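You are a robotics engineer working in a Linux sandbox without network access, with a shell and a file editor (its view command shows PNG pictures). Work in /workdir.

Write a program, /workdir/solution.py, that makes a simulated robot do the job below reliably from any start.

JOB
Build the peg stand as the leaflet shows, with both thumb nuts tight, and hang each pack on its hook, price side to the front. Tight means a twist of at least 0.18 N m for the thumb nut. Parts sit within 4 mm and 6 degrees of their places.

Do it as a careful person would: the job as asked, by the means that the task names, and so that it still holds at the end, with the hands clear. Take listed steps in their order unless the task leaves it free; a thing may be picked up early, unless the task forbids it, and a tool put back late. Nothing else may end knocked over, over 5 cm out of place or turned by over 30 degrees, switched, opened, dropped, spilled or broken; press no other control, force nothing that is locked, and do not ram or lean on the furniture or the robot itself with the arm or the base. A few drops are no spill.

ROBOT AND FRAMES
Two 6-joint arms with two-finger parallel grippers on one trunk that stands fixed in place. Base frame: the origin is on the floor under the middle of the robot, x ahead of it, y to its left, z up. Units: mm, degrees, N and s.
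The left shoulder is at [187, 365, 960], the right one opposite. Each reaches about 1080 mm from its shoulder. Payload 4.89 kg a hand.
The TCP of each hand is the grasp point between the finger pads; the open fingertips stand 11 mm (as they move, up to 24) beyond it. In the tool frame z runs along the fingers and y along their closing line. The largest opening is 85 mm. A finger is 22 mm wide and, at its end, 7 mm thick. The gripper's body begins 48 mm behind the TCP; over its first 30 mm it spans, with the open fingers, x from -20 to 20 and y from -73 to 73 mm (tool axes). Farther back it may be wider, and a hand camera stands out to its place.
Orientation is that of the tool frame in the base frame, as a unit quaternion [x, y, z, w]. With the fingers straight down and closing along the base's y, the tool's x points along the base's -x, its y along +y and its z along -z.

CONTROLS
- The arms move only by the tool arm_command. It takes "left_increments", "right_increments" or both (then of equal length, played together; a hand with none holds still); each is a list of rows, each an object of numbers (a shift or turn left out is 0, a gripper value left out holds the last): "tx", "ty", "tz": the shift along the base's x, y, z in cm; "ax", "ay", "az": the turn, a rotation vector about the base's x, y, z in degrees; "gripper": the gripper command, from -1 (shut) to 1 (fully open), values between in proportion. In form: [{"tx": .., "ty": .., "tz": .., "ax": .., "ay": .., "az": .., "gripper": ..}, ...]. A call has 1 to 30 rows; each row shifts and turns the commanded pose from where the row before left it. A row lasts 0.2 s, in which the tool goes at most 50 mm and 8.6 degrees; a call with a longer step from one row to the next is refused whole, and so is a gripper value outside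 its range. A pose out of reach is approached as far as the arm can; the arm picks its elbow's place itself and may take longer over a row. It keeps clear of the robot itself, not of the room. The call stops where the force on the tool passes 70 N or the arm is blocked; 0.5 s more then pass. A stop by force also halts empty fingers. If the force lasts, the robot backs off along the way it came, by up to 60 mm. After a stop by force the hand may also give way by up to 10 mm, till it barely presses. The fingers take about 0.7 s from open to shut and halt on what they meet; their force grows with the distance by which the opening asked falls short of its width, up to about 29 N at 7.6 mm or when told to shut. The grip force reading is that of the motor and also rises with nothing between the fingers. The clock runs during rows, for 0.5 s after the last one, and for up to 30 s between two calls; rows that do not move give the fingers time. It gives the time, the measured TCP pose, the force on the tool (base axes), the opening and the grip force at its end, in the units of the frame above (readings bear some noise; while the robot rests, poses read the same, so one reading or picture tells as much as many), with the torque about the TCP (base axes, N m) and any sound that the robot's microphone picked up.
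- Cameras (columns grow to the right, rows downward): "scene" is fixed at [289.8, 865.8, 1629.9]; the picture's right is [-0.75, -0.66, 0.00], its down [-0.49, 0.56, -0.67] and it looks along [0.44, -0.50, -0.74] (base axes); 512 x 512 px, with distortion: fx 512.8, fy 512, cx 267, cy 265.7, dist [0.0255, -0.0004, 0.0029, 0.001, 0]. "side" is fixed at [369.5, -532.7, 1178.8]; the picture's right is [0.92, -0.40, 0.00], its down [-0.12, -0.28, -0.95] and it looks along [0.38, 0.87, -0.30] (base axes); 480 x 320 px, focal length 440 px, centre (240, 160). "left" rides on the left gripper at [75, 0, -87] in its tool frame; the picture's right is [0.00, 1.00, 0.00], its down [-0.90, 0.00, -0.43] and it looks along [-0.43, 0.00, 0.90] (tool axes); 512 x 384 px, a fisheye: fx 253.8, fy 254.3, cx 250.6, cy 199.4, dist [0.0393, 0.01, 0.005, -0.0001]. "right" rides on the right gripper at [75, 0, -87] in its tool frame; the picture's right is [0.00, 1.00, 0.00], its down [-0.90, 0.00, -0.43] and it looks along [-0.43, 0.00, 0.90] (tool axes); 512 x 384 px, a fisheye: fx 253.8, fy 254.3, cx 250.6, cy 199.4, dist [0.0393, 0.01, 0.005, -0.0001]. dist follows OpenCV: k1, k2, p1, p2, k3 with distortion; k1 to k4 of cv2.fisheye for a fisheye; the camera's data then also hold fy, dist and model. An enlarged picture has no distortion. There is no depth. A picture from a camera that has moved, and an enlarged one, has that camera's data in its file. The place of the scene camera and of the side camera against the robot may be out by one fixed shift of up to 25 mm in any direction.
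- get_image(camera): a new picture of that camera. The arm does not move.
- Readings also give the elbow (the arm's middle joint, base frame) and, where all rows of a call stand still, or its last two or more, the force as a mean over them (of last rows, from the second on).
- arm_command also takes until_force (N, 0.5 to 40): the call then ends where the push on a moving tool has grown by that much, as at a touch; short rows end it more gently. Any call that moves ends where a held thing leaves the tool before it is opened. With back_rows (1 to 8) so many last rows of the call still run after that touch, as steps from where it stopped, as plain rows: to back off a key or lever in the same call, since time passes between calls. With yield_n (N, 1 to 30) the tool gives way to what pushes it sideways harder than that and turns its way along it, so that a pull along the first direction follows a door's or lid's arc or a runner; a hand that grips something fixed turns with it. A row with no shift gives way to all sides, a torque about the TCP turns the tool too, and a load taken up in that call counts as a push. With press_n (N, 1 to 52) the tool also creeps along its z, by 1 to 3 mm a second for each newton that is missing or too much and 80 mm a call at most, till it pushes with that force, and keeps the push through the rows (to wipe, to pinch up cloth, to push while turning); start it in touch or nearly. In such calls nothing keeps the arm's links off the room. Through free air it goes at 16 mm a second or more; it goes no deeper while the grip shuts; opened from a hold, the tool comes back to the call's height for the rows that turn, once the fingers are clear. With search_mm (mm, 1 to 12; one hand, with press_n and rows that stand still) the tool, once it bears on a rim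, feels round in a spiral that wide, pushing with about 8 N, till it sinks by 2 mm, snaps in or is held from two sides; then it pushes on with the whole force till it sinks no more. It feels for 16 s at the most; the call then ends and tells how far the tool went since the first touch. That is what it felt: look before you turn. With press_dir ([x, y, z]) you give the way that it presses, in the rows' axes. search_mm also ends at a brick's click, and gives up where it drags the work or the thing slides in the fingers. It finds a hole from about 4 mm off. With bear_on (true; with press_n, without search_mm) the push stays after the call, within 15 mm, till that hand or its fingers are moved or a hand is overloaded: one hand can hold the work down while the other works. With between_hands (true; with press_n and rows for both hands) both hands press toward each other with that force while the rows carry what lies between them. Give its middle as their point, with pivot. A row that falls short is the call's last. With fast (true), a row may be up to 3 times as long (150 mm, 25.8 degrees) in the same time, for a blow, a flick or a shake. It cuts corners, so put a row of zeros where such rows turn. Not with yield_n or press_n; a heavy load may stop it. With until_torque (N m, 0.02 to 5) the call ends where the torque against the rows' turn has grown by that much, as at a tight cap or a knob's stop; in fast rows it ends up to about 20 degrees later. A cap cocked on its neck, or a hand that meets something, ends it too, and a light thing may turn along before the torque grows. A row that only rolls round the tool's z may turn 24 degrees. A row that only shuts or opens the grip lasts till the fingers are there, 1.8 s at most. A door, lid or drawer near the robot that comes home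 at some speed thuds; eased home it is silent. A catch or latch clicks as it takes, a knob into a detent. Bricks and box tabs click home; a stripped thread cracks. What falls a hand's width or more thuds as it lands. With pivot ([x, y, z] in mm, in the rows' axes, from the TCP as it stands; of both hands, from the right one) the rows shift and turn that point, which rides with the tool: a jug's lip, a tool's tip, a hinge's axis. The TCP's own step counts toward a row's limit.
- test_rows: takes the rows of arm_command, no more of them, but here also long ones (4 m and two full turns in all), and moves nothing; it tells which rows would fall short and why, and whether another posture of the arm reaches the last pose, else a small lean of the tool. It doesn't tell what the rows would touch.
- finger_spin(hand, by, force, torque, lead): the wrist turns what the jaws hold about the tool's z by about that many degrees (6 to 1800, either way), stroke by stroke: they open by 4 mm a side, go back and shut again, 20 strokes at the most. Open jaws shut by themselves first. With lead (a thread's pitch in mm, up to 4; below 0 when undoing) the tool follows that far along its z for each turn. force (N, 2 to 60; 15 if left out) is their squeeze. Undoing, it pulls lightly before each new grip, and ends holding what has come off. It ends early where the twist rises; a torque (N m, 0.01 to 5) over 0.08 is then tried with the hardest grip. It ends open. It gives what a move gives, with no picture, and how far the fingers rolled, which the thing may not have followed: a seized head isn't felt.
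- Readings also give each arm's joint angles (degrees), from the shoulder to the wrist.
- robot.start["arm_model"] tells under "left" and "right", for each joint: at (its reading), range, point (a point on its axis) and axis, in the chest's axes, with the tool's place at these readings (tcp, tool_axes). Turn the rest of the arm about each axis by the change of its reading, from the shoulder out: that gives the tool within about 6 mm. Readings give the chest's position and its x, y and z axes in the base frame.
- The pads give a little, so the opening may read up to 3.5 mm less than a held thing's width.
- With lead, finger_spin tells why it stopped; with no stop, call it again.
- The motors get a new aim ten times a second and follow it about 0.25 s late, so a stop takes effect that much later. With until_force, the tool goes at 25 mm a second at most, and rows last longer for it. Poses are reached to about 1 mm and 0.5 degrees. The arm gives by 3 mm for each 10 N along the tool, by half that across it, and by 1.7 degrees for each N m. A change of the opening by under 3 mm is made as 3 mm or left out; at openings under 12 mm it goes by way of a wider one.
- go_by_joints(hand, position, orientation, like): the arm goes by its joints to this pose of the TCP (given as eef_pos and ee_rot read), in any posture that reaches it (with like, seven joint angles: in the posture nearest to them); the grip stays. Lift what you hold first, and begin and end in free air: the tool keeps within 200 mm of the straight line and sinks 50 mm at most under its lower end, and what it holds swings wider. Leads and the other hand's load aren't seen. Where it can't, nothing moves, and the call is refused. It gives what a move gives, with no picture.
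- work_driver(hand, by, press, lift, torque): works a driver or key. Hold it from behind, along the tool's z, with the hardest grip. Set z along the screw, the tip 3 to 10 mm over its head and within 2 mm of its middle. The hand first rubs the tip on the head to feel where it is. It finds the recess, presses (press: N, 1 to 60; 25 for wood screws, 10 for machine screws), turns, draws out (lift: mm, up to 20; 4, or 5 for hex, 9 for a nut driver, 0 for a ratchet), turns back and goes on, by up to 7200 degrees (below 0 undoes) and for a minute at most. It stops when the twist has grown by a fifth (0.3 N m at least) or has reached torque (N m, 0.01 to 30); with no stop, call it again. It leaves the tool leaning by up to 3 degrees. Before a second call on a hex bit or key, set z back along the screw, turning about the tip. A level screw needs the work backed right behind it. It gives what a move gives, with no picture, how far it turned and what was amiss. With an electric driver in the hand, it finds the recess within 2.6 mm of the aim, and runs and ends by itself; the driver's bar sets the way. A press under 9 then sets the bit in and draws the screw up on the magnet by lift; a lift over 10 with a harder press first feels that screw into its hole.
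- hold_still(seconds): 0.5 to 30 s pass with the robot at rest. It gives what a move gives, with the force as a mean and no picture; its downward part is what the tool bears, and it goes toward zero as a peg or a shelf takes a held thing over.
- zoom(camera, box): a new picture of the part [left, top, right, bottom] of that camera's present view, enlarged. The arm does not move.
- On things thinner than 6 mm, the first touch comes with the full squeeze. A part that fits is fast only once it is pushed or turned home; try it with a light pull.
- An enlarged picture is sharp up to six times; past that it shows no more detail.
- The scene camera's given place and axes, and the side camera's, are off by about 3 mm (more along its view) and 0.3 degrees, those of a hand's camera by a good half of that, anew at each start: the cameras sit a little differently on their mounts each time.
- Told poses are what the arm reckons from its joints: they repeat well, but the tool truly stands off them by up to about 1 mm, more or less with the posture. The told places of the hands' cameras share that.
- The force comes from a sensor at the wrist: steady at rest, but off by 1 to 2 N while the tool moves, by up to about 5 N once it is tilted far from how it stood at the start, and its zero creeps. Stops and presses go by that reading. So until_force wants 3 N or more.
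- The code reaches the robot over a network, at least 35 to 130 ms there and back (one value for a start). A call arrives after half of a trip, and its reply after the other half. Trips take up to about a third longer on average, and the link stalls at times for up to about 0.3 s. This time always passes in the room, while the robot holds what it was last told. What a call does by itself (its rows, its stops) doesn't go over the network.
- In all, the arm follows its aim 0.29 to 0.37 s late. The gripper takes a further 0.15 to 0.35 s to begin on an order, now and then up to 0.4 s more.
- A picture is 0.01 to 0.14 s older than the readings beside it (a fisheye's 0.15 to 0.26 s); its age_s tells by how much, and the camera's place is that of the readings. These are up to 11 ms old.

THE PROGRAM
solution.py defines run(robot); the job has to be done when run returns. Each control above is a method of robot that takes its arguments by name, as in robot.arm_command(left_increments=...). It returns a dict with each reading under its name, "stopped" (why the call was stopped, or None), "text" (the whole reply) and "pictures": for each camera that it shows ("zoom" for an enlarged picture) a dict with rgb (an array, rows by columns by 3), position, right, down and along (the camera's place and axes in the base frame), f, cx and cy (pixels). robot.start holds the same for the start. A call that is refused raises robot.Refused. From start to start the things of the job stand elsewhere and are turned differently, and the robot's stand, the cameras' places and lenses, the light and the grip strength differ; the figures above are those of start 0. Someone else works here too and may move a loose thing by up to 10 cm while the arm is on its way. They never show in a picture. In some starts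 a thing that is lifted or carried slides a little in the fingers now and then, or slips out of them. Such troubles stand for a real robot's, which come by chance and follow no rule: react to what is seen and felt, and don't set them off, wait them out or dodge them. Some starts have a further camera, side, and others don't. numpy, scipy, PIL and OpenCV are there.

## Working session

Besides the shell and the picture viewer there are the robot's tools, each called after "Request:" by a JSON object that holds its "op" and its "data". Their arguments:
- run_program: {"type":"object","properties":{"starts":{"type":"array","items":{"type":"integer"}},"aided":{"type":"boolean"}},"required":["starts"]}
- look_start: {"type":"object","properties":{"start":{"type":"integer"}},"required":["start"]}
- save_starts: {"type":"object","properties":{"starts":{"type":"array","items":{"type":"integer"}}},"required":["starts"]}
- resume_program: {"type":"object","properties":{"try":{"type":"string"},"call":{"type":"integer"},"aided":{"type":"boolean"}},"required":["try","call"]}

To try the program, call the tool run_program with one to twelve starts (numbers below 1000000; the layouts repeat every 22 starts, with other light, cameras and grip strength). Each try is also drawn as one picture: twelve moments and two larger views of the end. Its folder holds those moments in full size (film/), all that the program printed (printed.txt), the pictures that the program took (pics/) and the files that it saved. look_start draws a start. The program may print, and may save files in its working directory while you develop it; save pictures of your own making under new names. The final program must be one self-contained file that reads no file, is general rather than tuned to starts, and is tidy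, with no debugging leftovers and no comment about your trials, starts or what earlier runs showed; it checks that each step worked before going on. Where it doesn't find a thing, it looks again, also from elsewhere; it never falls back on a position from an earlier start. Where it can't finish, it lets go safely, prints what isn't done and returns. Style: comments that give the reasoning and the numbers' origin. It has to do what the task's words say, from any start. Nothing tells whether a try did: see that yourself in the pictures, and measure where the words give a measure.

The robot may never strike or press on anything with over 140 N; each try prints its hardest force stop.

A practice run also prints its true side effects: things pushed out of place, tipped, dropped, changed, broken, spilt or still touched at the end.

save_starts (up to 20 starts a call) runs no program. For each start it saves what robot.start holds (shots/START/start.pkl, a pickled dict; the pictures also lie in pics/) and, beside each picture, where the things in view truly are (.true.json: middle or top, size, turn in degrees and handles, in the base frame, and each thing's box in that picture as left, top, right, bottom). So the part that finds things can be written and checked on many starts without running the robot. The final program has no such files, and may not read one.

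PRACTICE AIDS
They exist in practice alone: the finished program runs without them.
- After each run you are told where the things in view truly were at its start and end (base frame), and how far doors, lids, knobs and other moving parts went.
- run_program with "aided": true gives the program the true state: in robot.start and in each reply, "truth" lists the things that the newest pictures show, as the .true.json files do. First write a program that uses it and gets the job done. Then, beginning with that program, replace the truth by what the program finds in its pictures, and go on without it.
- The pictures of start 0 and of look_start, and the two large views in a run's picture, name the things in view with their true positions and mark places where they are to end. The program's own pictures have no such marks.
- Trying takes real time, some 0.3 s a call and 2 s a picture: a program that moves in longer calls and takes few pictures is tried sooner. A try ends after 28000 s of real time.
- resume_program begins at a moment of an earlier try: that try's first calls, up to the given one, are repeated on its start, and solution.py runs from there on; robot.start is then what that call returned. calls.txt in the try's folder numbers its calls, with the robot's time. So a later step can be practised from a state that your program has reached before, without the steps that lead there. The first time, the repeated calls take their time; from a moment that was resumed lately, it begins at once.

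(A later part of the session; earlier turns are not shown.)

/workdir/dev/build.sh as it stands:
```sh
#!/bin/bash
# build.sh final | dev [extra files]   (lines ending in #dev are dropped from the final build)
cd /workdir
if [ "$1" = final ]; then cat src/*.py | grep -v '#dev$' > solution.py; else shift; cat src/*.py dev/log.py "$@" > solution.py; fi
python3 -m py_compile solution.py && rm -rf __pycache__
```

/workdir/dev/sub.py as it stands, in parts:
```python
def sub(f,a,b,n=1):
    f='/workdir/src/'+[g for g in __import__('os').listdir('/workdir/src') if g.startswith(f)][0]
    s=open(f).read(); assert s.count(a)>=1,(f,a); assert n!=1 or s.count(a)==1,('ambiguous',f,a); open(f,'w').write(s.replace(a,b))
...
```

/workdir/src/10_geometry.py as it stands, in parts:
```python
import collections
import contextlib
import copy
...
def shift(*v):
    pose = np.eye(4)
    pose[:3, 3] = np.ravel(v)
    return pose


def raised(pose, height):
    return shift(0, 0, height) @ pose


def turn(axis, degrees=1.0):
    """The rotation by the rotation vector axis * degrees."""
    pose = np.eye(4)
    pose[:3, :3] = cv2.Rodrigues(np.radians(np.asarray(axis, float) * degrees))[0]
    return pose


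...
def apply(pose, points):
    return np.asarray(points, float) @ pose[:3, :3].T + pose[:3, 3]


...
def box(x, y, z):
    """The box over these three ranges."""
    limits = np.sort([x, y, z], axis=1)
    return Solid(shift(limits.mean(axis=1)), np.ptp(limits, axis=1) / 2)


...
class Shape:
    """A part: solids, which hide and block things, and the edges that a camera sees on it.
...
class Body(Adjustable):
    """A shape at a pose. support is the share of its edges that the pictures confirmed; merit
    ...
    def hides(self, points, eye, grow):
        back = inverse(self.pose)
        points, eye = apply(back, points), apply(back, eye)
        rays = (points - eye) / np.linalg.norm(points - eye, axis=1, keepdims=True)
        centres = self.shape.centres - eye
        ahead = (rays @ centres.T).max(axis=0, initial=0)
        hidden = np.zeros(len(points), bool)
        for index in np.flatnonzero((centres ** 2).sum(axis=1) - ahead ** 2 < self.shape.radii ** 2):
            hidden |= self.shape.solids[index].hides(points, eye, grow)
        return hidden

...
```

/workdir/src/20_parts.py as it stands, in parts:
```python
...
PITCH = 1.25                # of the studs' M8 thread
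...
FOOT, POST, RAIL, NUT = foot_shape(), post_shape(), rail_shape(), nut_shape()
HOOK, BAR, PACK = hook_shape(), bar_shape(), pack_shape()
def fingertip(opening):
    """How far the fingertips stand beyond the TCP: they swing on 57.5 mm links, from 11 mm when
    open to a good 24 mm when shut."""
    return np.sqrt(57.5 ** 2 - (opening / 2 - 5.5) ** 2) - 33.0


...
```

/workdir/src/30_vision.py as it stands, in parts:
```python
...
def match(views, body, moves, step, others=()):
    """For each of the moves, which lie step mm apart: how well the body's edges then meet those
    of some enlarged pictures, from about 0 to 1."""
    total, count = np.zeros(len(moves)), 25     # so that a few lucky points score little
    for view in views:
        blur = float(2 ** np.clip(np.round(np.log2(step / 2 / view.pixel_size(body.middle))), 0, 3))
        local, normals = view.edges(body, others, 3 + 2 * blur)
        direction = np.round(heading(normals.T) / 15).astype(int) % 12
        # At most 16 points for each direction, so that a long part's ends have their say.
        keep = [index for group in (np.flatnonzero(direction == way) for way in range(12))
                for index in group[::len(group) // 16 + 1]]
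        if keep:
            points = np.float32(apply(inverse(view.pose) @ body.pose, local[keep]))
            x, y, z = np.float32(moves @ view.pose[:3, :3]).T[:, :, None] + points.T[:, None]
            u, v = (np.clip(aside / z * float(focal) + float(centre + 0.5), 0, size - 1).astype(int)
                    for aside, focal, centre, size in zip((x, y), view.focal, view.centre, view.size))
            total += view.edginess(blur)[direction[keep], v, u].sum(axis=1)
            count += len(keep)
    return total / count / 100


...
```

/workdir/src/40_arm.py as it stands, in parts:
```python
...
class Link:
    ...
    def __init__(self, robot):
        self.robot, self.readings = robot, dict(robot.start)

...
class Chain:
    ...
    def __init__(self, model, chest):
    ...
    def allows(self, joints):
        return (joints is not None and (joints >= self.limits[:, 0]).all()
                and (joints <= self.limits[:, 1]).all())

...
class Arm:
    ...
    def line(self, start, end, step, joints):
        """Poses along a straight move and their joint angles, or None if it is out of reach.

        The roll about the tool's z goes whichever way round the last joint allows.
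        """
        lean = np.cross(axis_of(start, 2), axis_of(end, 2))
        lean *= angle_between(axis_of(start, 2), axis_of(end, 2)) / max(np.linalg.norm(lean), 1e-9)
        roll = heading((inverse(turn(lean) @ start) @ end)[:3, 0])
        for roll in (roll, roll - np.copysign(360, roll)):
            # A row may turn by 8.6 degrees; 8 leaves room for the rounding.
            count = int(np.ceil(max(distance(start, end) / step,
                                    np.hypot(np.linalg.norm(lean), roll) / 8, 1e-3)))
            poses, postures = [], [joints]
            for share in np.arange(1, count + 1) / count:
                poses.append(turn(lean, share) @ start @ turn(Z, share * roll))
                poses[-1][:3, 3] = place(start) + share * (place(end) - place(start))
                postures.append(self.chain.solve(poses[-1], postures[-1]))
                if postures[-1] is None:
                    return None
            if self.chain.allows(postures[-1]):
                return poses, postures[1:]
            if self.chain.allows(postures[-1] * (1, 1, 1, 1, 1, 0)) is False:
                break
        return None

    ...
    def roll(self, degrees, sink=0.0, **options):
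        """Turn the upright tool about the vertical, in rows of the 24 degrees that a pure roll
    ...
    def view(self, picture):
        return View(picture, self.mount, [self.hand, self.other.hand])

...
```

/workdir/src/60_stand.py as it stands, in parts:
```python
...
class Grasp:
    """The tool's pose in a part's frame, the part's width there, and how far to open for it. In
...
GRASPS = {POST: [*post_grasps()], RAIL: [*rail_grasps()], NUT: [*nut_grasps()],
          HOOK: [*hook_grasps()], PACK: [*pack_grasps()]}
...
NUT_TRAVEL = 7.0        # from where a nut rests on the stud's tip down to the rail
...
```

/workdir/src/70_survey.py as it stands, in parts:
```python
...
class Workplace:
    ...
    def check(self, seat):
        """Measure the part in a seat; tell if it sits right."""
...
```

```bash
cd /workdir; cat src/70_survey.py
```

```text
# ----------------------------------------------------------------------------------------------
# Knowing what is where.
# ----------------------------------------------------------------------------------------------

SHOULDERS = {"left": np.array([187.0, 365, 960]), "right": np.array([187.0, -365, 960])}
CLEAR_HEIGHT = 150.0    # this far over its shoulder, a hand clears all that stands on the table
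# In the foot's frame: the table, the layer over it in which the parts' 40 mm high holders stand,
# and the room that the pictures of a survey cover.
TABLE = Shape([box((-400, 400), (-800, 800), (-60, 0))], spacing=400)
HOLDERS = Shape([box((-400, 400), (-800, 800), (-60, 50))], spacing=400)
SURVEYED = Shape([box((-280, 130), (-480, 480), (0, 250))], spacing=400)
# The big and plain parts come first, so that they are known where they hide the small ones.
SUPPLY = {POSTS: 2, **{kind: 1 for kind in PACKS.values()}, RAILS: 1, NUTS: 2, HOOKS: 3}
# Seen from close by, a true part has a merit of 0.4 to 0.8; a chance fit seldom reaches 0.35.
LIKELY, SURE = 0.35, 0.45


def vantage(point, azimuth, pitch, away):
    """A pose of the tool from which its camera sees the point beside the fingers."""
    return shift(point) @ turn(Z, azimuth) @ turn(Y, -pitch) @ DOWN @ shift(-30, 0, -away)


class Workplace:
    """The two arms, and what their cameras have shown. The left one works, the right one watches."""

    def __init__(self, robot):
        self.link = Link(robot)
        self.arm, self.helper = Arm(self.link, "left"), Arm(self.link, "right")
        self.arm.other, self.helper.other = self.helper, self.arm
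        self.foot, self.board, self.bars, self.seats = None, None, [], []
        self.loose = {}         # for each kind, where its loose parts may be, the likeliest first
        self.strays = set()     # the kinds of which a part may lie in any way
        self.surveys = 0
        self.upset = False      # whether things may have been moved since the last survey

    def missing(self, kind):
        """How many parts of the kind are neither in the stand nor in the hand."""
        return SUPPLY[kind] - sum(seat.kind is kind and bool(seat.part or seat.errand)
                                  for seat in self.seats)

    def stand(self):
        return [self.foot, *(seat.part for seat in self.seats if seat.part)]

    def bodies(self, *but):
        loose = [body for kind, found in self.loose.items() for body in found[:self.missing(kind)]]
        return [body for body in self.stand() + loose if body not in but]

    # -- moving about

    def obstacles(self, arm):
        return [Body(HOLDERS, self.foot.pose), arm.other.hand, arm.other.limbs, *self.bodies()]

    def travel(self, goal, opening=None, arm=None):
        arm = arm or self.arm
        arm.travel(goal, self.obstacles(arm), opening)

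    def free(self, pose, arm=None):
        arm = arm or self.arm
        return arm.room_at([pose], self.obstacles(arm), arm.opening).min() > 10

    def park(self, arm):
        rest = shift(SHOULDERS[arm.side] + (300, 0, CLEAR_HEIGHT)) @ DOWN
        if distance(arm.pose, rest) < 5:
            return
        if self.foot is None:
            arm.move(raised(arm.aim, max(0, rest[2, 3] - arm.aim[2, 3])), rest)
        else:
            self.travel(rest, arm=arm)

    def watch(self, arm, body, poses):
        """Bring the arm to the first of the poses, or to a later one from which less of the body
        is hidden. Tells if it got to any."""
        skin = apply(body.pose, body.shape.skin[::5])
        others = [arm.other.hand, *self.bodies(body)]
        hidden = [np.any([other.hides(skin, place(pose @ CAMERA), 0) for other in others],
                         axis=0).mean() for pose in poses]
        ranked = (poses[i] for i in np.argsort(hidden + 0.3 * np.linspace(0, 1, len(poses)) ** 0.5))
        for pose in itertools.islice((pose for pose in ranked if self.free(pose, arm)), 3):
            with contextlib.suppress(NoWay):
                self.travel(pose, arm=arm)
                return True
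        return False

    # -- getting to know the table

    def find_foot(self):
        self.park(self.arm)
        for ahead, aside in ((590, 0), (520, -200), (520, 200), (420, 0), (420, -400)):
            self.arm.move(shift(SHOULDERS["left"] + (ahead, aside, CLEAR_HEIGHT)) @ DOWN)
            foot = spot_foot(self.arm.look_wide())
            if foot is not None:
                return foot
        raise Trouble("the foot of the stand is not to be seen")

    def survey(self):
        """Six overlapping pictures of the board; each new survey takes them from other angles."""
        views, yaw = [], (0, 35, -35)[self.surveys % 3]
        self.surveys += 1
        for ahead, aside in ((-85, 0), (-85, 260), (-230, 260), (-230, 0), (-230, -260), (-85, -260)):
            pose = (self.foot.pose @ shift(ahead, aside, 360) @ turn(Y, -15 * (ahead < -100))
                    @ turn(Z, yaw) @ DOWN)
            if self.free(pose):
                self.travel(pose)
                self.arm.grip(FULL_OPENING)     # out of the camera's way
                views.append(self.arm.look(self.foot.at(-65, aside, 0), 215))
        snap('survey', views, self.stand())  #dev
        return views

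    def follow_stand(self, views):
        """The foot is a loose thing too. If it was moved, what is built on it has gone along."""
        foot = self.foot.loosened(3, 3, 0, 0, 0, 1)
        search(views, foot, 100, (X, Y), np.outer(range(-30, 31, 3), Z), steps=24)
        foot.guess = foot.pose
        if fit(views, [foot], reach=8) < 0.35:
            raise Trouble("the foot of the stand is not to be seen")
        if distance(foot.pose, self.foot.pose) > 2:
            log('FOOT MOVED', foot.pose, foot.support)  #dev
            move = foot.pose @ inverse(self.foot.pose)
            for body in self.stand():
                body.pose = move @ body.pose

    def take_stock(self, views, wanted=None, region=None):
        """Find the loose parts: as they come, or in any way they may lie if some are missing."""
        before, self.loose = self.loose, {}
        self.bars = self.bars or hunt(views, BARS, 1, BARS.rests, self.board, self.stand())
        for kind in filter(self.missing, SUPPLY):
            # A part that slipped over its seat may have fallen into it.
            hints = [pose for seat in self.seats if seat.kind is kind is wanted and not seat.part
                     and seat.ready and seat.setbacks for pose in seat.way_in()[1:]]
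            if kind is HOOKS:       # they mirror the board and hardly show, but their bar does
                hints += [bar.pose @ shift(0, y, 0) @ turn(Z, yaw) for bar in self.bars[:1]
                          for y in range(-96, 97, 12) for yaw in (0, 180)]
            count, known = self.missing(kind), self.bodies()
            hints += [body.pose for body in before.get(kind, [])[:count]]
            if kind not in self.strays:
                found = hunt(views, kind, count, kind.rests[:1], self.board, known, hints)
                if sum(body.merit > SURE for body in found) < (count if kind is wanted else 1):
                    self.strays.add(kind)
            if kind in self.strays:
                found = hunt(views, kind, count, kind.rests, region or self.board, known, hints)
            self.loose[kind] = found
            log('stock', kind.name, 'STRAY' * (kind in self.strays), *[err(b) + ';' for b in found])  #dev

    def resurvey(self, seat):
        """Survey the board anew, and after a few setbacks the table too. A part that was last
        seen from close by stays a lead, for it may hang where a survey hardly shows it."""
        views, kind = self.survey(), seat.kind
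        last = [body for body in self.loose.get(kind, [])[:1] if body.merit > SURE]
        self.follow_stand(views)
        self.take_stock(views, kind, Body(SURVEYED, self.foot.pose) if seat.setbacks > 2 else None)
        for body in last:
            self.put_first(kind, body)
        self.upset = False

    def put_first(self, kind, body):
        self.loose[kind] = [body] + [other for other in self.loose.get(kind, [])
                                     if np.linalg.norm(other.middle - body.middle) > 20]

    def calibrate(self):
        """Learn how the camera sits on the hand by looking at the sockets from many sides: rolls
        tell its place across the tool, and leans its place along it."""
        left, right = (self.foot.pose @ shift(0, y, SOCKET_TOP) for y in (SPAN, -SPAN))
        sights = [(left, turn(Z, yaw), away) for yaw, away in (
            (0, 140), (90, 140), (170, 140), (170, 45), (90, 45), (0, 45), (-90, 45), (-90, 140))]
        sights += [(socket, turn(Z, azimuth) @ turn(Y, -28), 90)
                   for socket, azimuth in ((left, -80), (left, -40), (left, 40), (right, 80),
                                           (right, 40), (right, -40))]
        sights += [(right, np.eye(4), 140), (right, np.eye(4), 45)]
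        views = []
        for socket, attitude, away in sights:
            pose = socket @ attitude @ DOWN @ shift(0, 0, -away)
            if self.free(pose):
                self.travel(pose)
                views.append(self.arm.look(place(socket), 35))
        self.foot = self.foot.loosened(3, 3, 3, 0.05, 0.05, 1)
        fit(views, [self.foot], [self.arm.mount], reach=22)
        if fit(views, [self.foot], [self.arm.mount], reach=8) < 0.4:
            raise Trouble("the camera could not be calibrated on the foot")
        log('calibrated', len(views), self.foot.pose, self.foot.support, self.arm.mount.pose)  #dev

    def read_leaflet(self):
        """The leaflet leans behind the foot. Green specks in it are enlarged till one proves to
        be the middle of the row of packs."""
        for aside in (0, 120, -120):
            self.travel(self.foot.pose @ shift(0, aside, 300) @ turn(Y, -40) @ DOWN)
            sheet = self.foot.at(230, aside, 90)
            whole = self.arm.look(sheet, 280)
            for left, top, width, height in green_prints(printed_masks(whole)):
                speck = whole.on_plane((left + width / 2, top + height / 2), sheet,
                                       axis_of(whole.pose, 2))[0]
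                view = self.arm.look(speck, 90)
                order = read_order(view, view.project(speck + axis_of(self.foot.pose, 1))
                                   - view.project(speck))
                if order is not None:
                    return order
        raise Trouble("the order of the packs could not be read from the leaflet")

    def prepare(self):
        self.park(self.helper)
        self.foot = self.find_foot()
        views, self.arm.mount.pose = self.survey(), np.eye(4)
        self.foot = self.foot.loosened(4, 4, 5, 0.05, 0.05, 1)
        fit(views, [self.foot], [self.arm.mount], reach=10)
        plate = apply(self.foot.pose, grid(range(-50, 10, 5), range(-100, 101, 10), [PLATE_TOP]))
        grey = np.median(np.vstack([view.rgb[view.pixels_of(plate)[1]] for view in views]), axis=0)
        self.arm.mount.grey = grey / grey.mean()
        self.board = find_board(views, self.foot)
        log('foot', self.foot.pose, self.foot.support, 'board', self.board.middle, self.board.shape.solids[0].half)  #dev
        self.take_stock(views)
        self.calibrate()
        self.board.pose = self.foot.pose
        self.seats = plan_stand(self.foot, self.read_leaflet())

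    # -- looking closely

    def inspect(self, body):
        """Two pictures of a body from well apart."""
        views, radius = [], body.shape.radius + 15
        for side in (1, -1):
            poses = [vantage(body.middle, side * azimuth, pitch, max(120, radius + 45) + more)
                     for more, pitch, azimuth in itertools.product(
                         (0, 50, 110), (25, 40, 55, 10), (40, 20, 65, 90))]
            if self.watch(self.arm, body, poses):
                views.append(self.arm.look(body.middle, radius))
        if not views:
            raise Trouble("the hand finds no place to look from")
        return views

    def examine(self, kind, lead):
        """The part of the kind that is at or near the lead, and the pictures of it."""
        body, known = lead, self.bodies(lead)
        for _ in range(2):      # once more if it was found off the pictures' middle
            views, middle = self.inspect(body), body.middle
            body = settle(views, kind, body.pose, known, False)
            if kind in self.strays or body.merit < SURE:
                near = Shape([rod(0 * Z, 250 * Z, kind.shape.radius + 10)], spacing=400)
                near = Body(near, shift(*middle[:2], self.foot.pose[2, 3]))
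                body = max([body, *hunt(views, kind, 1, kind.rests, near, known, [body.pose])],
                           key=lambda found: found.merit)
            log('examined', kind.name, err(body))  #dev
            snap('inspect', views, [body], known)  #dev
            if body.merit < LIKELY or np.linalg.norm(body.middle - middle) < 20:
                break
        return body, views

    def locate(self, seat):
        """A loose part for the seat, measured closely, and the pictures of it. If it isn't where
        it was, a new survey gives further leads."""
        kind = seat.kind
        for tries in (1, 4):
            if tries > 1:
                self.resurvey(seat)
            leads = self.loose.get(kind, [])
            for _ in range(min(len(leads), tries)):
                lead = min((lead for lead in leads[:self.missing(kind)] if lead.merit > SURE),
                           key=lambda lead: distance(lead.pose, seat.where()), default=leads[0])
                body, views = self.examine(kind, lead)
                leads.remove(lead)
                if body.merit > LIKELY:
                    self.put_first(kind, body)
                    return body, views
        raise Trouble(f"no {kind.name} is to be seen")

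    def check(self, seat):
        """Measure the part in a seat; tell if it sits right."""
        views = self.inspect(seat.part)
        part = settle(views, seat.kind, seat.part.pose, self.bodies(seat.part), False)
        log('check', seat.name, seat.holds(part), step_between(seat.where(), part.pose), err(part))  #dev
        snap('check', views, [part], self.bodies(seat.part))  #dev
        seat.stale = False
        if part.merit > LIKELY:
            seat.part = part
        return part.merit > LIKELY and seat.holds(part)

    def call_helper(self):
        """The hand that holds a part sees it from one side only, and a card just edge-on. So the
        other hand watches from the front right; the stand tells exactly where its camera is."""
        held, stand = self.arm.held, [Body(body.shape, body.pose) for body in self.stand()]
        poses = [self.foot.pose @ vantage((-30, 0, 150), azimuth, pitch, away)
                 for away, pitch, azimuth in itertools.product((400, 480), (55, 40), (45, 70))]
        if not self.watch(self.helper, held, poses):
            raise Trouble("the other hand finds no place to watch from")
        view = self.helper.look(self.foot.at(-30, 0, 110), 200)
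        for reach in (8, 4):
            fit([view], stand, [self.helper.mount], [held], reach)
        log('helper', self.helper.pose, self.helper.mount.pose, [round(float(b.support), 2) for b in stand])  #dev
        snap('helper', [view], stand, [held])  #dev
        if stand[0].support < 0.25:
            raise Trouble("the stand is not where it was")

    def measure_load(self, mouth):
        """Measure how the load sits in the fingers, and give the pictures. The fingers hold it on
        their middle plane, but it can slide in that plane and turn about their closing line."""
        arm, shape, others = self.arm, self.arm.load.shape, self.bodies()
        x, y, z = arm.pose[:3, :3].T

        def fitted(pose):
            body = Body(shape, pose, (0.7, 0.15, 0.7, 0.2, 1, 0.3), pivot)
            for reach in (8, 4):
                fit(views, [body], others=others, reach=reach)
            return body

        pivot = inverse(arm.load.pose) @ shift(0, 0, 15)    # amid the pads
        far = Body(shape, arm.held.pose, pivot=pivot)
        views = [self.helper.look(far.middle, shape.radius + 25), arm.look(far.at(*mouth), 60)]
        # From one turn to the next, the far end of the load moves by 3 mm.
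        step = np.degrees(3 / (np.linalg.norm(far.middle - place(arm.pose)) + shape.radius))
        search(views, far, 12, (x, z), np.outer(step * np.arange(-6, 7), y), others, 8)
        search(views, far, 3, (x, z), np.outer(step / 3 * np.arange(-3, 4), y), others, 6)
        sagged = [shift(depth * (y[2] * y - Z)) @ arm.held.pose for depth in (2.5, 5, 7.5)]
        near, slid = fitted(arm.held.pose), max(map(fitted, [far.pose, *sagged]),
                                                key=lambda body: body.support)
        # A slide is believed only where it fits clearly better than none.
        held = slid if slid.support > near.support + 0.04 else near
        rel = lambda b: step_between(arm.pose @ arm.load.pose @ b.pivot, b.pose @ b.pivot)[[0, 2, 4]]  #dev
        log('in hand', 'SLID' * bool(held is slid and np.abs(rel(slid) - rel(near)).max() > 1.5), rel(near), near.support, rel(slid), slid.support, err(held))  #dev
        snap('hand', views, [held], others)  #dev
        if held.support < 0.25:
            raise Trouble("the part is not to be seen in the hand")
        arm.load.pose = inverse(arm.pose) @ held.pose
        return views

    def follow_stud(self, post, views):
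        """Tightening one nut leans the other post by up to 3 mm, and it then creeps back. Measure
        it anew in these pictures, and give the shift of its stud."""
        now = Body(POST, post.pose, (0.5, 0.5, 0.5, 1, 1, 1), np.eye(4))
        for reach in (12, 6):
            fit(views, [now], others=[self.arm.held, *self.bodies(post)], reach=reach)
        moved = now.at(0, 0, STUD_TOP) - post.at(0, 0, STUD_TOP)
        log('stud', moved, now.support)  #dev
        if now.support < 0.5:
            return np.eye(4)
        post.pose = now.pose
        return shift(*moved[:2], 0)
```

```bash
cd /workdir; cat src/80_job.py
```

```text
# ----------------------------------------------------------------------------------------------
# The job.
# ----------------------------------------------------------------------------------------------

BACK = shift(0, 0, -60)     # from a grasp back along the tool into free air
# N m: the twist that is tried on a nut, about as much as the fingers hold, and the twist that it
# then has to withstand, a tenth more than is asked.
FIRM, TIGHT = 0.3, 0.2
PATIENCE = 6                # setbacks after which a seat is given up
# A picture that shows nothing of what is expected can upset the arithmetic too.
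SETBACKS = (Trouble, ValueError, IndexError)


class Job(Workplace):

    # -- planning

    def way_out(self, seat, grasp, part, tool):
        """The tool's poses that draw a part, both given by their poses, into free air."""
        for hook in [other.part for other in self.seats if other.kind is HOOKS and other.part]:
            x, y, z = apply(inverse(hook.pose), place(part))
            if seat.kind.shape is PACK and PRONG_TIP[0] < x < 0 and np.hypot(y, z - PRONG_Z) < 10:
                return [shift(hook.at(*point) - place(part)) @ tool for point in
                        [(max(x, PRONG_BEND[0]), 0, PRONG_Z), *THREADING[2::-1]]]
        # Only an upright part can stand in something; any other just has to clear the holders.
        # A rough grasp is mostly made under the rail, with little room overhead.
        lift = 8 if grasp.rough else max(20, (seat.entry + 8) * (abs(part[2, 2]) > 0.95))
        low = apply(part, seat.kind.shape.skin)[:, 2].min() + lift - self.foot.pose[2, 3]
        lifted = raised(tool, lift)
        return [lifted, lifted @ shift(0, 0, -max(0, 55 - low) / max(0.5, -tool[2, 2]))]

    def free_spots(self, body, poses):
        """Stops on the free strip of board before the foot, for the body in each resting pose."""
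        for rest, yaw in itertools.product(poses, range(0, 360, 45)):
            for aside in (-40, 50, -130, 130, -220):
                pose = self.foot.pose @ shift(-163, aside, 0) @ turn(Z, yaw) @ rest
                skin = apply(pose, body.shape.skin)
                if all(other.gap(skin, 9) > 4 for other in self.bodies(body)):
                    yield Stop([raised(pose, 70), pose], self.set_down)
                    break

    def plan(self, seat, body):
        """The grasp and the stop for the first leg of the body's easiest way into the seat, in as
        few legs as may be. The body is given that one of its like poses that goes with them."""
        arm, shape, start = self.arm, body.shape, Stop([body.pose])
        goal = Stop(seat.way_in(), self.hang if shape is PACK
                    else functools.partial(self.lower_into, seat), final=True)
        holders, obstacles = Body(HOLDERS, self.foot.pose), [Body(TABLE, self.foot.pose),
                                                             *self.bodies(body)]

        @functools.cache
        def spins(stop, grasp):
            """The part's like turns with which the tool doesn't point up, each after a cost that
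            grows with the wrist's twist, the cheapest first."""
            tools = {spin: stop.way[-1] @ turn(Z, spin) @ grasp.pose
                     for spin in range(0, 360, max(seat.kind.symmetry, 30))}
            return sorted((np.linalg.norm(rotation_between(DOWN, tool)) / 4, spin)
                          for spin, tool in tools.items() if tool[2, 2] < 0.05)

        @functools.cache
        def spin_at(stop, grasp):
            """The first of those with which the hand gets in and out, or None."""
            hand = hand_shape(grasp.opening).skin
            for _, spin in spins(stop, grasp):
                *way, tool = [pose @ turn(Z, spin) @ grasp.pose for pose in stop.way]
                if (all(other.gap(apply(tool, hand), 2) > 0.5 for other in obstacles)
                        and holders.gap(apply(tool @ BACK, hand), 2) > -8):
                    out = way[::-1] or self.way_out(seat, grasp, body.pose, tool)
                    if arm.room_at([tool @ BACK, tool, *out], obstacles, grasp.opening).min() > 0.5:
                        return spin
            return None

        def leg(*ends, choice=GRASPS[shape]):
            """The cost of the easiest grasp that serves at both stops, and that grasp."""
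            costs = {grasp: grasp.cost + 150 * seat.failed[grasp]
                     + sum(spins(end, grasp)[0][0] for end in ends)
                     for grasp in choice if all(spins(end, grasp) for end in ends)}
            return next(((costs[grasp], grasp) for grasp in sorted(costs, key=costs.get)
                         if all(spin_at(end, grasp) is not None for end in ends)), (np.inf, None))

        def options():
            """Ever longer ways: the stops that the first leg may lead to, each with the cost from
            there on, and the grasps to choose from."""
            to_go = {goal: 0}
            yield to_go, GRASPS[shape]
            stopovers = [Stop([pose @ twin for pose in goal.way], goal.bring)
                         for twin in WRONG_WAY_ROUND.get(shape, ())]
            stopovers += self.free_spots(body, LAID_DOWN[shape])
            for _ in range(2 * any(spin_at(start, grasp) is not None for grasp in GRASPS[shape])):
                costs = {stop: min((leg(stop, nearer)[0] + cost for nearer, cost in to_go.items()),
                                   default=np.inf) for stop in stopovers}
                to_go = {stop: cost for stop, cost in costs.items() if np.isfinite(cost)}
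                yield to_go, GRASPS[shape]
            # A part that leans on something or lies behind the stand is just moved, as it is, to
            # where it can lie free. Each setback brings other pinches.
            yield (dict.fromkeys(self.free_spots(body, [resting(shape, body.pose[2, :3])]), 0),
                   [*rough_grasps(body, 11 * seat.setbacks)])

        for to_go, choice in options():
            legs = {stop: leg(start, stop, choice=choice) for stop in to_go}
            stop = min(legs, key=lambda stop: legs[stop][0] + to_go[stop], default=None)
            if stop and (grasp := legs[stop][1]):
                log('plan', 'stopover' * (stop is not goal), choice.index(grasp), legs[stop][0], to_go[stop], stop.way[-1], 'ROUGH' * (choice is not GRASPS[shape]))  #dev
                spin, errand = spin_at(start, grasp), stop.turned(spin_at(stop, grasp))
                body.pose = body.pose @ turn(Z, spin)
                return grasp, errand
        raise Trouble(f"the hand cannot take the {seat.kind.name} as it lies")

    # -- handling

    def take(self, seat, body, views):
        arm, name = self.arm, seat.kind.name
        grasp, errand = self.plan(seat, body)
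        self.travel(body.pose @ grasp.pose @ BACK, grasp.opening)
        # The last look comes right before the grasp, in case the part was moved meanwhile.
        view, others = arm.look(body.middle, body.shape.radius + 10), self.bodies(body)
        refined = seat.kind.body(body.pose, 1)
        for reach in (8, 4):
            fit([*views, view], [refined], others=others, reach=reach)
        still_there = fit([view], [Body(body.shape, refined.pose)], others=others)
        log('hover', still_there, err(refined))  #dev
        snap('hover', [view], [refined], others)  #dev
        if still_there < 0.3:
            self.loose[seat.kind].remove(body)
            raise Trouble(f"the {name} is no longer where it was")
        body.pose, arm.grasp, tool = refined.pose, grasp, refined.pose @ grasp.pose
        seat.failed[grasp] += 1     # till it has lifted the part
        arm.move(tool @ BACK @ shift(0, 0, 15))
        if arm.feel(tool, force=5):
            raise Trouble(f"the fingers met something on their way to the {name}")
        arm.grip(0)
        log('gripped', arm.opening, tool)  #dev
        if not arm.gripping:
            raise Trouble(f"the fingers did not close on the {name}")
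        load = Body(body.shape, inverse(arm.pose) @ body.pose)
        way = self.way_out(seat, grasp, body.pose, arm.aim)
        if arm.feel(*way, force=15):
            raise Trouble(f"the {name} is caught")
        seat.failed[grasp] -= 1
        self.loose[seat.kind].remove(body)
        arm.load, seat.errand, seat.origin = load, errand, body.pose

    def holding_at(self, pose):
        """The tool's pose that brings its load to this one."""
        return pose @ inverse(self.arm.load.pose)

    def lower_into(self, seat, way):
        """Lower the load into the seat. Where it stands on a rim, try again a little aside."""
        arm, home = self.arm, way[-1]
        self.travel(self.holding_at(way[0]))
        self.call_helper()
        views = self.measure_load(seat.mouth)
        if seat.kind is NUTS:
            home = self.follow_stud(seat.base[0].part, views) @ home
        # 10 mm to spare either way: a slide along a plain part is hard to see.
        arm.move(self.holding_at(raised(home, seat.entry + 10)), step=15)
        self.measure_load(seat.mouth)

        def peck(miss):
            """Press the load down this far aside; tell how far it stays above its place."""
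            target = shift(*miss, 0) @ home
            arm.move(self.holding_at(raised(target, seat.entry + 10)), step=10)
            if not arm.feel(self.holding_at(raised(target, -10)), force=5, step=2.5):
                raise Trouble(f"the {seat.name} meets nothing where it should sit")
            log('peck', np.array(miss, float), arm.held.pose[2, 3] - home[2, 3], arm.reading('wrist_force'))  #dev
            return arm.held.pose[2, 3] - home[2, 3]

        short = {}
        for miss in [(0, 0)] + [(radius * np.cos(angle), radius * np.sin(angle))
                                for radius in (1, 2, 3.5) for angle in np.arange(6) * np.pi / 3]:
            short[miss] = peck(miss)
            if short[miss] < seat.play:
                return
        # It may have slid in the fingers unseen. If it goes in deep enough to stay there, it is
        # let go, and the look at it afterwards decides.
        rim = max(seat.entry, *short.values())
        if rim - peck(min(short, key=short.get)) < min(18, seat.entry - 1.5):
            raise Trouble(f"the {seat.name} does not go home")

    def hang(self, way):
        """Thread the held pack onto a prong."""
        arm, hole = self.arm, (0, 0, -30)
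        self.travel(self.holding_at(shift(0.8 * (place(way[0]) - place(way[1]))) @ way[0]))
        self.call_helper()
        self.measure_load(hole)
        for _ in range(3):
            arm.move(self.holding_at(way[0]), step=10)
            self.measure_load(hole)
            arm.move(self.holding_at(way[0]), step=10)
            if not arm.feel(*map(self.holding_at, way[1:-1]), force=4, step=2.5):
                self.measure_load(hole)
                arm.move(self.holding_at(way[-1]), step=2)
                return
        raise Trouble("the pack does not go onto the prong")

    def set_down(self, way):
        self.travel(self.holding_at(way[0]))
        self.arm.feel(self.holding_at(raised(way[-1], -12)), force=4)

    def let_go(self, seat):
        """Open and draw back. The part counts as loose till it is seen to sit in its seat."""
        arm, body = self.arm, self.arm.held
        arm.grip(arm.grasp.opening)
        arm.load = arm.grasp = seat.errand = None
        body.merit = 1.0
        self.put_first(seat.kind, body)
        arm.move(arm.aim @ BACK, step=12)
        self.park(self.helper)

    def tighten(self, seat):
        """Run the nut down in strokes over the whole range of the wrist, then twist it tight."""
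        arm, grasp, down = self.arm, Grasp(GRASPS[NUT][0].pose, 30, 38), raised(seat.where(),
                                                                                -NUT_TRAVEL)
        tool, lowest = shift(place(seat.part.pose)) @ grasp.pose, (down @ grasp.pose)[2, 3]
        self.travel(raised(tool, 30), grasp.opening)
        arm.grasp = grasp
        if arm.feel(tool, force=5):
            raise Trouble("the fingers met something on their way to the thumb nut")
        for _ in range(10):     # the thread takes six or seven
            arm.roll(165 - arm.joints[-1])
            arm.grip(0)
            if not arm.gripping:
                raise Trouble("the fingers did not close on the thumb nut")
            runs_free = arm.roll(-330, min(PITCH * 330 / 360, arm.aim[2, 3] - lowest), until_torque=0.1)
            log('stroke', arm.opening, arm.joints[-1], place(arm.pose), arm.reading('wrist_force'), arm.reading('grasp_force'))  #dev
            arm.grip(grasp.opening)
            if not runs_free:
                break
        arm.twist(FIRM)
        log('twisted', arm.joints[-1], arm.opening)  #dev
        if not arm.twist(TIGHT):
            raise Trouble(f"the {seat.name} does not get tight")
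        arm.move(arm.aim @ BACK, step=20)
        arm.grasp = None
        for other in self.seats:        # the twist swings the rail and the other post a little
            other.stale = other.part is not None
        self.review(seat.base[0])
        seat.part.pose = down
        if not self.check(seat) or seat.part.pose[2, 3] > down[2, 3] + 3:
            raise Trouble(f"the {seat.name} is not down on the rail")

    # -- one seat after the other

    def review(self, seat):
        """Measure a part anew. If it has left its seat it is to be fetched again, unless that
        cannot be since something rests on it."""
        if not self.check(seat) and not any(other.part for other in self.seats if seat in other.base):
            self.put_first(seat.kind, seat.part)
            seat.part, seat.done = None, False
            raise Trouble(f"the {seat.name} does not sit right")

    def fill(self, seat):
        if self.upset and not seat.errand:
            self.resurvey(seat)
        for other in (*seat.base, seat):
            if other.stale and not seat.errand:
                self.review(other)
        for _ in range(4):      # legs of the part's way
            if seat.part:
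                break
            if not seat.errand:
                body, views = self.locate(seat)
                if seat.holds(body):
                    seat.part = self.loose[seat.kind].pop(0)
                    break
                self.take(seat, body, views)
            errand = seat.errand
            errand.bring(errand.way)
            self.let_go(seat)
            if errand.final:
                seat.part = self.loose[seat.kind].pop(0)
                self.review(seat)
        if not seat.part:
            raise Trouble(f"the {seat.kind.name} does not come to lie so that it can be put in")
        if seat.kind is NUTS:
            self.tighten(seat)
        seat.done = True

    def recover(self, seat):
        """Bring the hand into free air. A part that it still holds is given a second try, and
        after that is put back, to begin afresh."""
        arm = self.arm
        arm.send([{}] * 3)
        arm.resync()
        log('recover', arm.pose, arm.opening, bool(seat.errand), fallen(seat))  #dev
        if seat.errand and not arm.gripping:
            arm.load = seat.errand = None
        if arm.grasp and not seat.errand:
            arm.grip(arm.grasp.opening)
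        if arm.grasp and not self.free(arm.aim):
            arm.withdraw(self.way_out(seat, arm.grasp, arm.held.pose, arm.aim) if seat.errand
                         else [arm.aim @ BACK], self.obstacles(arm))
        arm.grasp = arm.grasp if seat.errand else None
        self.park(self.helper)
        if seat.errand and seat.setbacks % 2 == 0:
            seat.failed[arm.grasp] += 1
            self.set_down([raised(seat.origin, 70), seat.origin])
            self.let_go(seat)

    def set_back(self, seat, trouble):
        """Note a setback and recover from it; whatever was touched may have moved."""
        print(f"{seat.name}: {trouble}")
        trace(trouble)  #dev
        seat.setbacks += 1
        self.strays.add(seat.kind)
        self.upset = True
        for other in self.seats:
            other.stale = other.part is not None
        for _ in range(3):
            try:
                return self.recover(seat)
            except SETBACKS as further:
                print(f"{seat.name}: {further}")
                trace(further)  #dev
        raise Trouble("the hand does not get free")

    def next_seat(self):
        """The first seat that is still to be filled; at last, the packs that may have been
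        knocked off since they were hung."""
        seats = [seat for seat in self.seats if seat.setbacks < PATIENCE and seat.ready]
        return next(itertools.chain((seat for seat in seats if not seat.done),
                                    (seat for seat in seats if seat.stale and seat.kind.shape is PACK)),
                    None)

    def build(self):
        while seat := self.next_seat():
            try:
                self.fill(seat)
            except SETBACKS as trouble:
                self.set_back(seat, trouble)
            checkpoint(self)  #dev

    def finish(self):
        """Lower what the hand still holds till it rests on something, and take the hands away."""
        arm = self.arm
        arm.resync()
        for seat in self.seats:
            if seat.errand:
                arm.feel(raised(arm.aim, self.foot.pose[2, 3] - arm.aim[2, 3]), force=4)
                self.let_go(seat)
        self.park(self.helper)
        self.park(arm)


def attempt(step):
    """Do a step; tell if it came to its end."""
    try:
        step()
    except SETBACKS as trouble:
        print(trouble)
        trace(trouble)  #dev
        return False
    return True


def run(robot):
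    job = Job(robot)
    if any(attempt(job.prepare) for _ in range(3)):
        checkpoint(job)  #dev
        attempt(job.build)
    attempt(job.finish)
    left = [seat.name for seat in job.seats if not seat.done] if job.seats else ["the whole job"]
    print("Not done: " + ", ".join(left) if left else "The stand is built and the packs are hung.")
```

```bash
cd /workdir; cat dev/sub.py; for f in src/*.py; do grep -v '#dev$' $f | awk -v f=$f 'length>100 {print f": "$0}'; done; python3 -m pyflakes --version 2>&1 | head -1; python3 --version
```

```text
def sub(f,a,b,n=1):
    f='/workdir/src/'+[g for g in __import__('os').listdir('/workdir/src') if g.startswith(f)][0]
    s=open(f).read(); assert s.count(a)>=1,(f,a); assert n!=1 or s.count(a)==1,('ambiguous',f,a); open(f,'w').write(s.replace(a,b))
def cut(f,a,b,new):
    f='/workdir/src/'+[g for g in __import__('os').listdir('/workdir/src') if g.startswith(f)][0]
    s=open(f).read(); i=s.index(a); j=s.index(b,i); open(f,'w').write(s[:i]+new+s[j:])
src/10_geometry.py:         for index in np.flatnonzero((centres ** 2).sum(axis=1) - ahead ** 2 < self.shape.radii ** 2):
src/30_vision.py:                     for aside, focal, centre, size in zip((x, y), view.focal, view.centre, view.size))
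src/30_vision.py:     expected = normals @ shifts[np.argmax(votes * (1 - 0.1 * (shifts ** 2).sum(axis=1) / reach ** 2))]
src/50_finding.py:     return Body(Shape([box(*np.percentile(board[:, :2], (0, 100), axis=0).T, (0, 250))], spacing=400),
src/50_finding.py:     def __init__(self, name, shape, colour, symmetry, rests, tilt, anchor, paint, plain=(), twins=()):
src/50_finding.py:         self.twins = [shift(shape.middle) @ turn(axis, 180) @ shift(-shape.middle) for axis in twins]
src/50_finding.py:         mask = mask & (cv2.dilate(cv2.absdiff(small, cv2.medianBlur(small, 23)).max(axis=2), None) > 12)
src/50_finding.py:         if all(np.linalg.norm(skin - apply(pose, shape.skin), axis=1).mean() > 8 for pose in picked):
src/60_stand.py:             yield Grasp(tips @ shift(0, middle, -fingertip(width)), width, 4 * round(width / 4) + 12,
src/70_survey.py:     """The two arms, and what their cameras have shown. The left one works, the right one watches."""
src/70_survey.py:         for ahead, aside in ((-85, 0), (-85, 260), (-230, 260), (-230, 0), (-230, -260), (-85, -260)):
src/80_job.py:             runs_free = arm.roll(-330, min(PITCH * 330 / 360, arm.aim[2, 3] - lowest), until_torque=0.1)
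src/80_job.py:         if not self.check(seat) and not any(other.part for other in self.seats if seat in other.base):
src/80_job.py:                                     (seat for seat in seats if seat.stale and seat.kind.shape is PACK)),
python3.13: No module named pyflakes
Python 3.13.15
```

```bash
cd /workdir; cat dev/log.py; cat dev/quiet.py; ls runs | tail -20; df -h /workdir | tail -1
```

```text
# ---- dev logging
import time as _time
_DEV = {'link': None, 'calls': 0, 'n': 0}
np.set_printoptions(precision=1, suppress=True, linewidth=200)
def _fmt(a):
    if isinstance(a, (float, np.floating)): return f'{a:.2f}'
    if isinstance(a, np.ndarray) and a.shape == (4, 4):
        return f"{place(a)}r{Rotation.from_matrix(a[:3,:3]).as_rotvec(degrees=True)}"
    return str(a)
def log(*a):
    link = _DEV['link']
    t = link.readings.get('clock', 0) if link else 0
    print(f"[{_DEV['calls']} {t:.0f}s]", *map(_fmt, a), flush=True)
_call = Link.call
def _logged_call(self, control, **arguments):
    _DEV['link'] = self; _DEV['calls'] += 1
    reply = _call(self, control, **arguments)
    if reply.get('stopped') and 'as much as was asked' not in reply['stopped']: log('STOP', reply['stopped'][:200])
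    for line in reply.get('text', '').splitlines():
        if any(w in line.lower() for w in ('sound', 'thud', 'click', 'crack', 'microphone')): log('SOUND', line[:200])
    return reply
Link.call = _logged_call
_NAMES = {id(POST): 'post', id(RAIL): 'rail', id(NUT): 'nut', id(HOOK): 'hook', id(PACK): 'pack', id(FOOT): 'foot', id(BAR): 'bar'}
def err(body):
    link = _DEV['link']; T = [t for t in (link.readings.get('truth') or []) if _NAMES[id(body.shape)] in t['name'].split() and 'centre' in t] if link else []
    if not T: return f'{body.middle} m{body.merit:.2f} s{body.support:.2f}'
    t = min(T, key=lambda t: np.linalg.norm(body.middle - t['centre']))
    return f"{body.middle} m{body.merit:.2f} s{body.support:.2f} t{angle_between(axis_of(body.pose, 2), Z):.0f}/{t.get('tilt')} err{body.at(*_MID.get(id(body.shape), body.shape.middle)) - t['centre']}"
def snap(name, views, bodies, others=()):
    ims = []
    for v in views:
        im = (255 * (v.rgb / 255.) ** 0.65).astype(np.uint8)
        for b in bodies:
            loc, n = v.edges(b, [o for o in (*bodies, *others) if o is not b], 6)
            for p in v.project(apply(b.pose, loc)):
                cv2.circle(im, tuple(np.round(p * 16).astype(int)), 10, (0, 255, 0), -1, cv2.LINE_AA, 4)
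        ims.append(cv2.copyMakeBorder(im, 0, 512 - im.shape[0], 0, 512 - im.shape[1], cv2.BORDER_CONSTANT))
    import pickle
    pack = lambda b: (_NAMES.get(id(b.shape)) or getattr(b.shape, 'opening', 85), b.pose, b.guess, b.slack, b.pivot)
    pickle.dump(dict(views=[(v.told, v.focal, v.mount.pose, v.mount.grey, [pack(b) for b in v.blockers]) for v in views], bodies=[pack(b) for b in bodies], others=[pack(b) for b in others if b not in bodies],
                     truth=_DEV['link'].readings.get('truth')), open(f"o{_DEV['calls']:04d}_{name.replace(' ', '_')}.pkl", 'wb'))
    if ims: cv2.imwrite(f"o{_DEV['calls']:04d}_{name.replace(' ', '_')}.jpg", np.hstack(ims)[..., ::-1])
def checkpoint(job):
    import pickle
    bodies = lambda bs: [(b.pose, b.merit) for b in bs]
    st = dict(foot=job.foot.pose, mounts=[(a.mount.pose, a.mount.grey) for a in (job.arm, job.helper)], model=job.link.readings['arm_model'], order=[s.kind.name.split()[0] for s in job.seats[-3:]], bars=[b.pose for b in job.bars],
              board=(job.board.pose, place(job.board.shape.solids[0].pose), job.board.shape.solids[0].half), strays=[k.name for k in job.strays], surveys=job.surveys,
              loose={k.name: bodies(bs) for k, bs in job.loose.items()},
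              seats={s.name: (s.part and s.part.pose, s.done, s.stale, s.setbacks) for s in job.seats})
    if not job.arm.load: pickle.dump(st, open(f"state{_DEV['calls']:04d}.pkl", 'wb')); log('checkpoint')
def trace(e):
    if not isinstance(e, Trouble):
        import traceback; print('TRACE', ' < '.join(f"{f.name}:{f.line}"[:70] for f in traceback.extract_tb(e.__traceback__)[::-1][:3]))
def fallen(seat):
    return [([int(v) for v in t['centre']], t['yaw'], t['tilt']) for t in _DEV['link'].readings.get('truth') or [] if 'yaw' in t and _NAMES[id(seat.kind.shape)] in t['name'].split()]
_hand_shape = hand_shape
def hand_shape(opening):
    shape = _hand_shape(opening); shape.opening = opening
    return shape
_MID = {id(POST): (0, 0, 105.5), id(NUT): (0, 0, 9)}
def load_state(job, st):
    K = {k.name: k for k in SUPPLY}
    job.foot = Body(FOOT, st['foot']); job.bars = [Body(BAR, p) for p in st.get('bars', [])]; job.seats = plan_stand(job.foot, st['order']); job.surveys = st.get('surveys', 1)
    pose, mid, half = st.get('board', (st['foot'], (-65, 0, 125), (160, 440, 125)))
    job.board = Body(Shape([Solid(shift(mid), half)], spacing=400), pose); job.strays = {K[n] for n in st.get('strays', [])}
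    for a, (p, g) in zip((job.arm, job.helper), st['mounts']): a.mount.pose, a.mount.grey = p, g
    if isinstance(st['loose'], dict): job.loose = {K[n]: [_merited(Body(K[n].shape, p), m) for p, m in bs] for n, bs in st['loose'].items()}
    else:
        for n, p, _ in st['loose']: job.loose.setdefault(K[n], []).append(Body(K[n].shape, p))
    for s in job.seats:
        if s.name in st['seats']:
            p, s.done, s.stale, s.setbacks = (*st['seats'][s.name], False, 0)[:4]; s.part = None if p is None else Body(s.kind.shape, p)
    return job
def restore(robot, blob, calls):
    import pickle, base64
    st = pickle.loads(base64.b64decode(blob)); _DEV['calls'] = calls
    robot.start['arm_model'] = st['model']
    job = Job(robot); _DEV['link'] = job.link
    return load_state(job, st)
def _merited(b, m):
    b.merit = m
    return b
_T0, DEV_LIMIT = _time.time(), 4500
_limited_call = Link.call
def _call_in_time(self, control, **arguments):
    if _time.time() - _T0 > DEV_LIMIT: raise RuntimeError('dev time limit')
    return _limited_call(self, control, **arguments)
Link.call = _call_in_time
# dev: the full log goes to log.txt; printed.txt gets only what is notable
_logfile = open('log.txt', 'w')
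_print = print
def print(*a, **k):
    line = ' '.join(map(str, a)); _logfile.write(line + '\n'); _logfile.flush()
    if not line.startswith('[') or any(w in line for w in ('SLID', 'ROUGH', 'FOOT')): _print(line[:90], flush=True)
025_start3
025_start7
026_start4
026_start8
027_start8
027_start9
028_start0
029_start0
030_start0
031_start0
032_start44
032_start45
032_start49
032_start50
032_start54
032_start55
033_start46
033_start47
033_start48
033_start51
/dev/vda        252G  4.3G   77G   6% /
```

```bash
cd /workdir; cp -r src src_bak_2020; python3 - <<'E'
exec(open('dev/sub.py').read())
sub('10','import collections\n','''"""Build the peg stand and hang the packs on it.

The left hand does the work; the right one only lends its camera. Nothing is taken from fixed
positions: the foot is found by its outline, a survey of the board about it finds the loose parts,
and the leaflet gives the order of the packs. The stand is then built seat by seat (posts, rail,
thumb nuts, hooks, packs), each in the same way:

1. measure the part from two sides, and once more right before the fingers close on it;
2. measure how it sits in the fingers, with both hands' cameras, since it may slide;
3. bring it in by feel, with a few newtons, and let it go;
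4. measure it in its seat.

Where a step fails, the hand is freed, the board is surveyed anew, and the part is taken as it
then lies, if need be by way of laying it down and taking it again.
"""

import collections
''')
sub('10','''        ahead = (rays @ centres.T).max(axis=0, initial=0)
        hidden = np.zeros(len(points), bool)
        for index in np.flatnonzero((centres ** 2).sum(axis=1) - ahead ** 2 < self.shape.radii ** 2):
''','''        ahead = (rays @ centres.T).max(axis=0, initial=0)
        near_a_ray = (centres ** 2).sum(axis=1) - ahead ** 2 < self.shape.radii ** 2
        hidden = np.zeros(len(points), bool)
        for index in np.flatnonzero(near_a_ray):
''')
sub('30','''            u, v = (np.clip(aside / z * float(focal) + float(centre + 0.5), 0, size - 1).astype(int)
                    for aside, focal, centre, size in zip((x, y), view.focal, view.centre, view.size))
''','''            lens = zip((x, y), view.focal, view.centre, view.size)
            u, v = (np.clip(aside / z * float(focal) + float(centre + 0.5), 0, size - 1).astype(int)
                    for aside, focal, centre, size in lens)
''')
sub('30','''    expected = normals @ shifts[np.argmax(votes * (1 - 0.1 * (shifts ** 2).sum(axis=1) / reach ** 2))]
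''','''    nearness = 1 - 0.1 * (shifts ** 2).sum(axis=1) / reach ** 2
    expected = normals @ shifts[np.argmax(votes * nearness)]
''')
sub('50','''    return Body(Shape([box(*np.percentile(board[:, :2], (0, 100), axis=0).T, (0, 250))], spacing=400),
                foot.pose)
''','''    extent = np.percentile(board[:, :2], (0, 100), axis=0).T
    return Body(Shape([box(*extent, (0, 250))], spacing=400), foot.pose)
''')
sub('50','''    def __init__(self, name, shape, colour, symmetry, rests, tilt, anchor, paint, plain=(), twins=()):
''','''    def __init__(self, name, shape, colour, symmetry, rests, tilt, anchor, paint, plain=(),
                 twins=()):
''')
sub('50','''        self.twins = [shift(shape.middle) @ turn(axis, 180) @ shift(-shape.middle) for axis in twins]
''','''        self.twins = [shift(shape.middle) @ turn(axis, 180) @ shift(-shape.middle)
                      for axis in twins]
''')
sub('50','''        mask = mask & (cv2.dilate(cv2.absdiff(small, cv2.medianBlur(small, 23)).max(axis=2), None) > 12)
''','''        contrast = cv2.absdiff(small, cv2.medianBlur(small, 23)).max(axis=2)
        mask = mask & (cv2.dilate(contrast, None) > 12)
''')
sub('50','''        if all(np.linalg.norm(skin - apply(pose, shape.skin), axis=1).mean() > 8 for pose in picked):
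''','''        if all(np.linalg.norm(skin - apply(pose, shape.skin), axis=1).mean() > 8
               for pose in picked):
''')
sub('60','''            yield Grasp(tips @ shift(0, middle, -fingertip(width)), width, 4 * round(width / 4) + 12,
                        3 * width - 5 * depth + 200 * (pitch < 10), rough=True)
''','''            cost = 3 * width - 5 * depth + 200 * (pitch < 10)
            yield Grasp(tips @ shift(0, middle, -fingertip(width)), width,
                        4 * round(width / 4) + 12, cost, rough=True)
''')
sub('70','''    """The two arms, and what their cameras have shown. The left one works, the right one watches."""
''','''    """The two arms, and what their cameras have shown. The left works, the right watches."""
''')
sub('70','''        for ahead, aside in ((-85, 0), (-85, 260), (-230, 260), (-230, 0), (-230, -260), (-85, -260)):
''','''        for ahead, aside in zip((-85, -85, -230, -230, -230, -85), (0, 260, 260, 0, -260, -260)):
''')
sub('80','''            runs_free = arm.roll(-330, min(PITCH * 330 / 360, arm.aim[2, 3] - lowest), until_torque=0.1)
''','''            sink = min(PITCH * 330 / 360, arm.aim[2, 3] - lowest)
            runs_free = arm.roll(-330, sink, until_torque=0.1)
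''')
sub('80','''        if not self.check(seat) and not any(other.part for other in self.seats if seat in other.base):
''','''        laden = any(other.part for other in self.seats if seat in other.base)
        if not self.check(seat) and not laden:
''')
sub('80','''        return next(itertools.chain((seat for seat in seats if not seat.done),
                                    (seat for seat in seats if seat.stale and seat.kind.shape is PACK)),
                    None)
''','''        empty = [seat for seat in seats if not seat.done]
        doubtful = [seat for seat in seats if seat.stale and seat.kind.shape is PACK]
        return next(iter(empty + doubtful), None)
''')
sub('80','''        arm, grasp, down = self.arm, Grasp(GRASPS[NUT][0].pose, 30, 38), raised(seat.where(),
                                                                                -NUT_TRAVEL)
''','''        arm, grasp = self.arm, Grasp(GRASPS[NUT][0].pose, 30, 38)
        down = raised(seat.where(), -NUT_TRAVEL)
''')
sub('40','''            if self.chain.allows(postures[-1] * (1, 1, 1, 1, 1, 0)) is False:
''','''            if not self.chain.allows(postures[-1] * (1, 1, 1, 1, 1, 0)):
''')
E
grep -n "def allows" -A3 src/40_arm.py; for f in src/*.py; do grep -v '#dev$' $f | awk -v f=$f 'length>100 {print f": "$0}'; done
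```

```text
73:    def allows(self, joints):
74-        return (joints is not None and (joints >= self.limits[:, 0]).all()
75-                and (joints <= self.limits[:, 1]).all())
76-
```

```bash
cd /workdir; sed -i 's/^DROP_CHANCE = .*/DROP_CHANCE = {POST: 0.4, RAIL: 0.6, NUT: 0.5, HOOK: 0.15, PACK: 0.4}/' dev/inject.py; dev/build.sh dev dev/quiet.py dev/inject.py; (OMP_NUM_THREADS=1 K=1 timeout 500 python3 dev/kin.py nominal 1 6 2>&1 | tail -8)
```

```text
1 ok g0/0 h0 1s | ok g0/0 h0 1s | ok g0/45 h0 1s | ok g0/0 h0 1s | ok g0/0 h0 1s | ok g0/45 h0 2s | ok g1/45 h0 2s | ok g1/45 h0 2s | ok g0/45 h0 2s | ok g3/65 h0 2s | ok g55/55 h0 2s |
6 ok g0/0 h0 1s | ok g0/0 h0 1s | ok g0/45 h0 1s | ok g0/0 h0 1s | ok g0/0 h0 1s | ok g0/45 h0 2s | ok g0/45 h0 2s | ok g0/44 h0 2s | ok g1/45 h0 2s | ok g2/65 h0 3s | ok g55/55 h0 2s |
```

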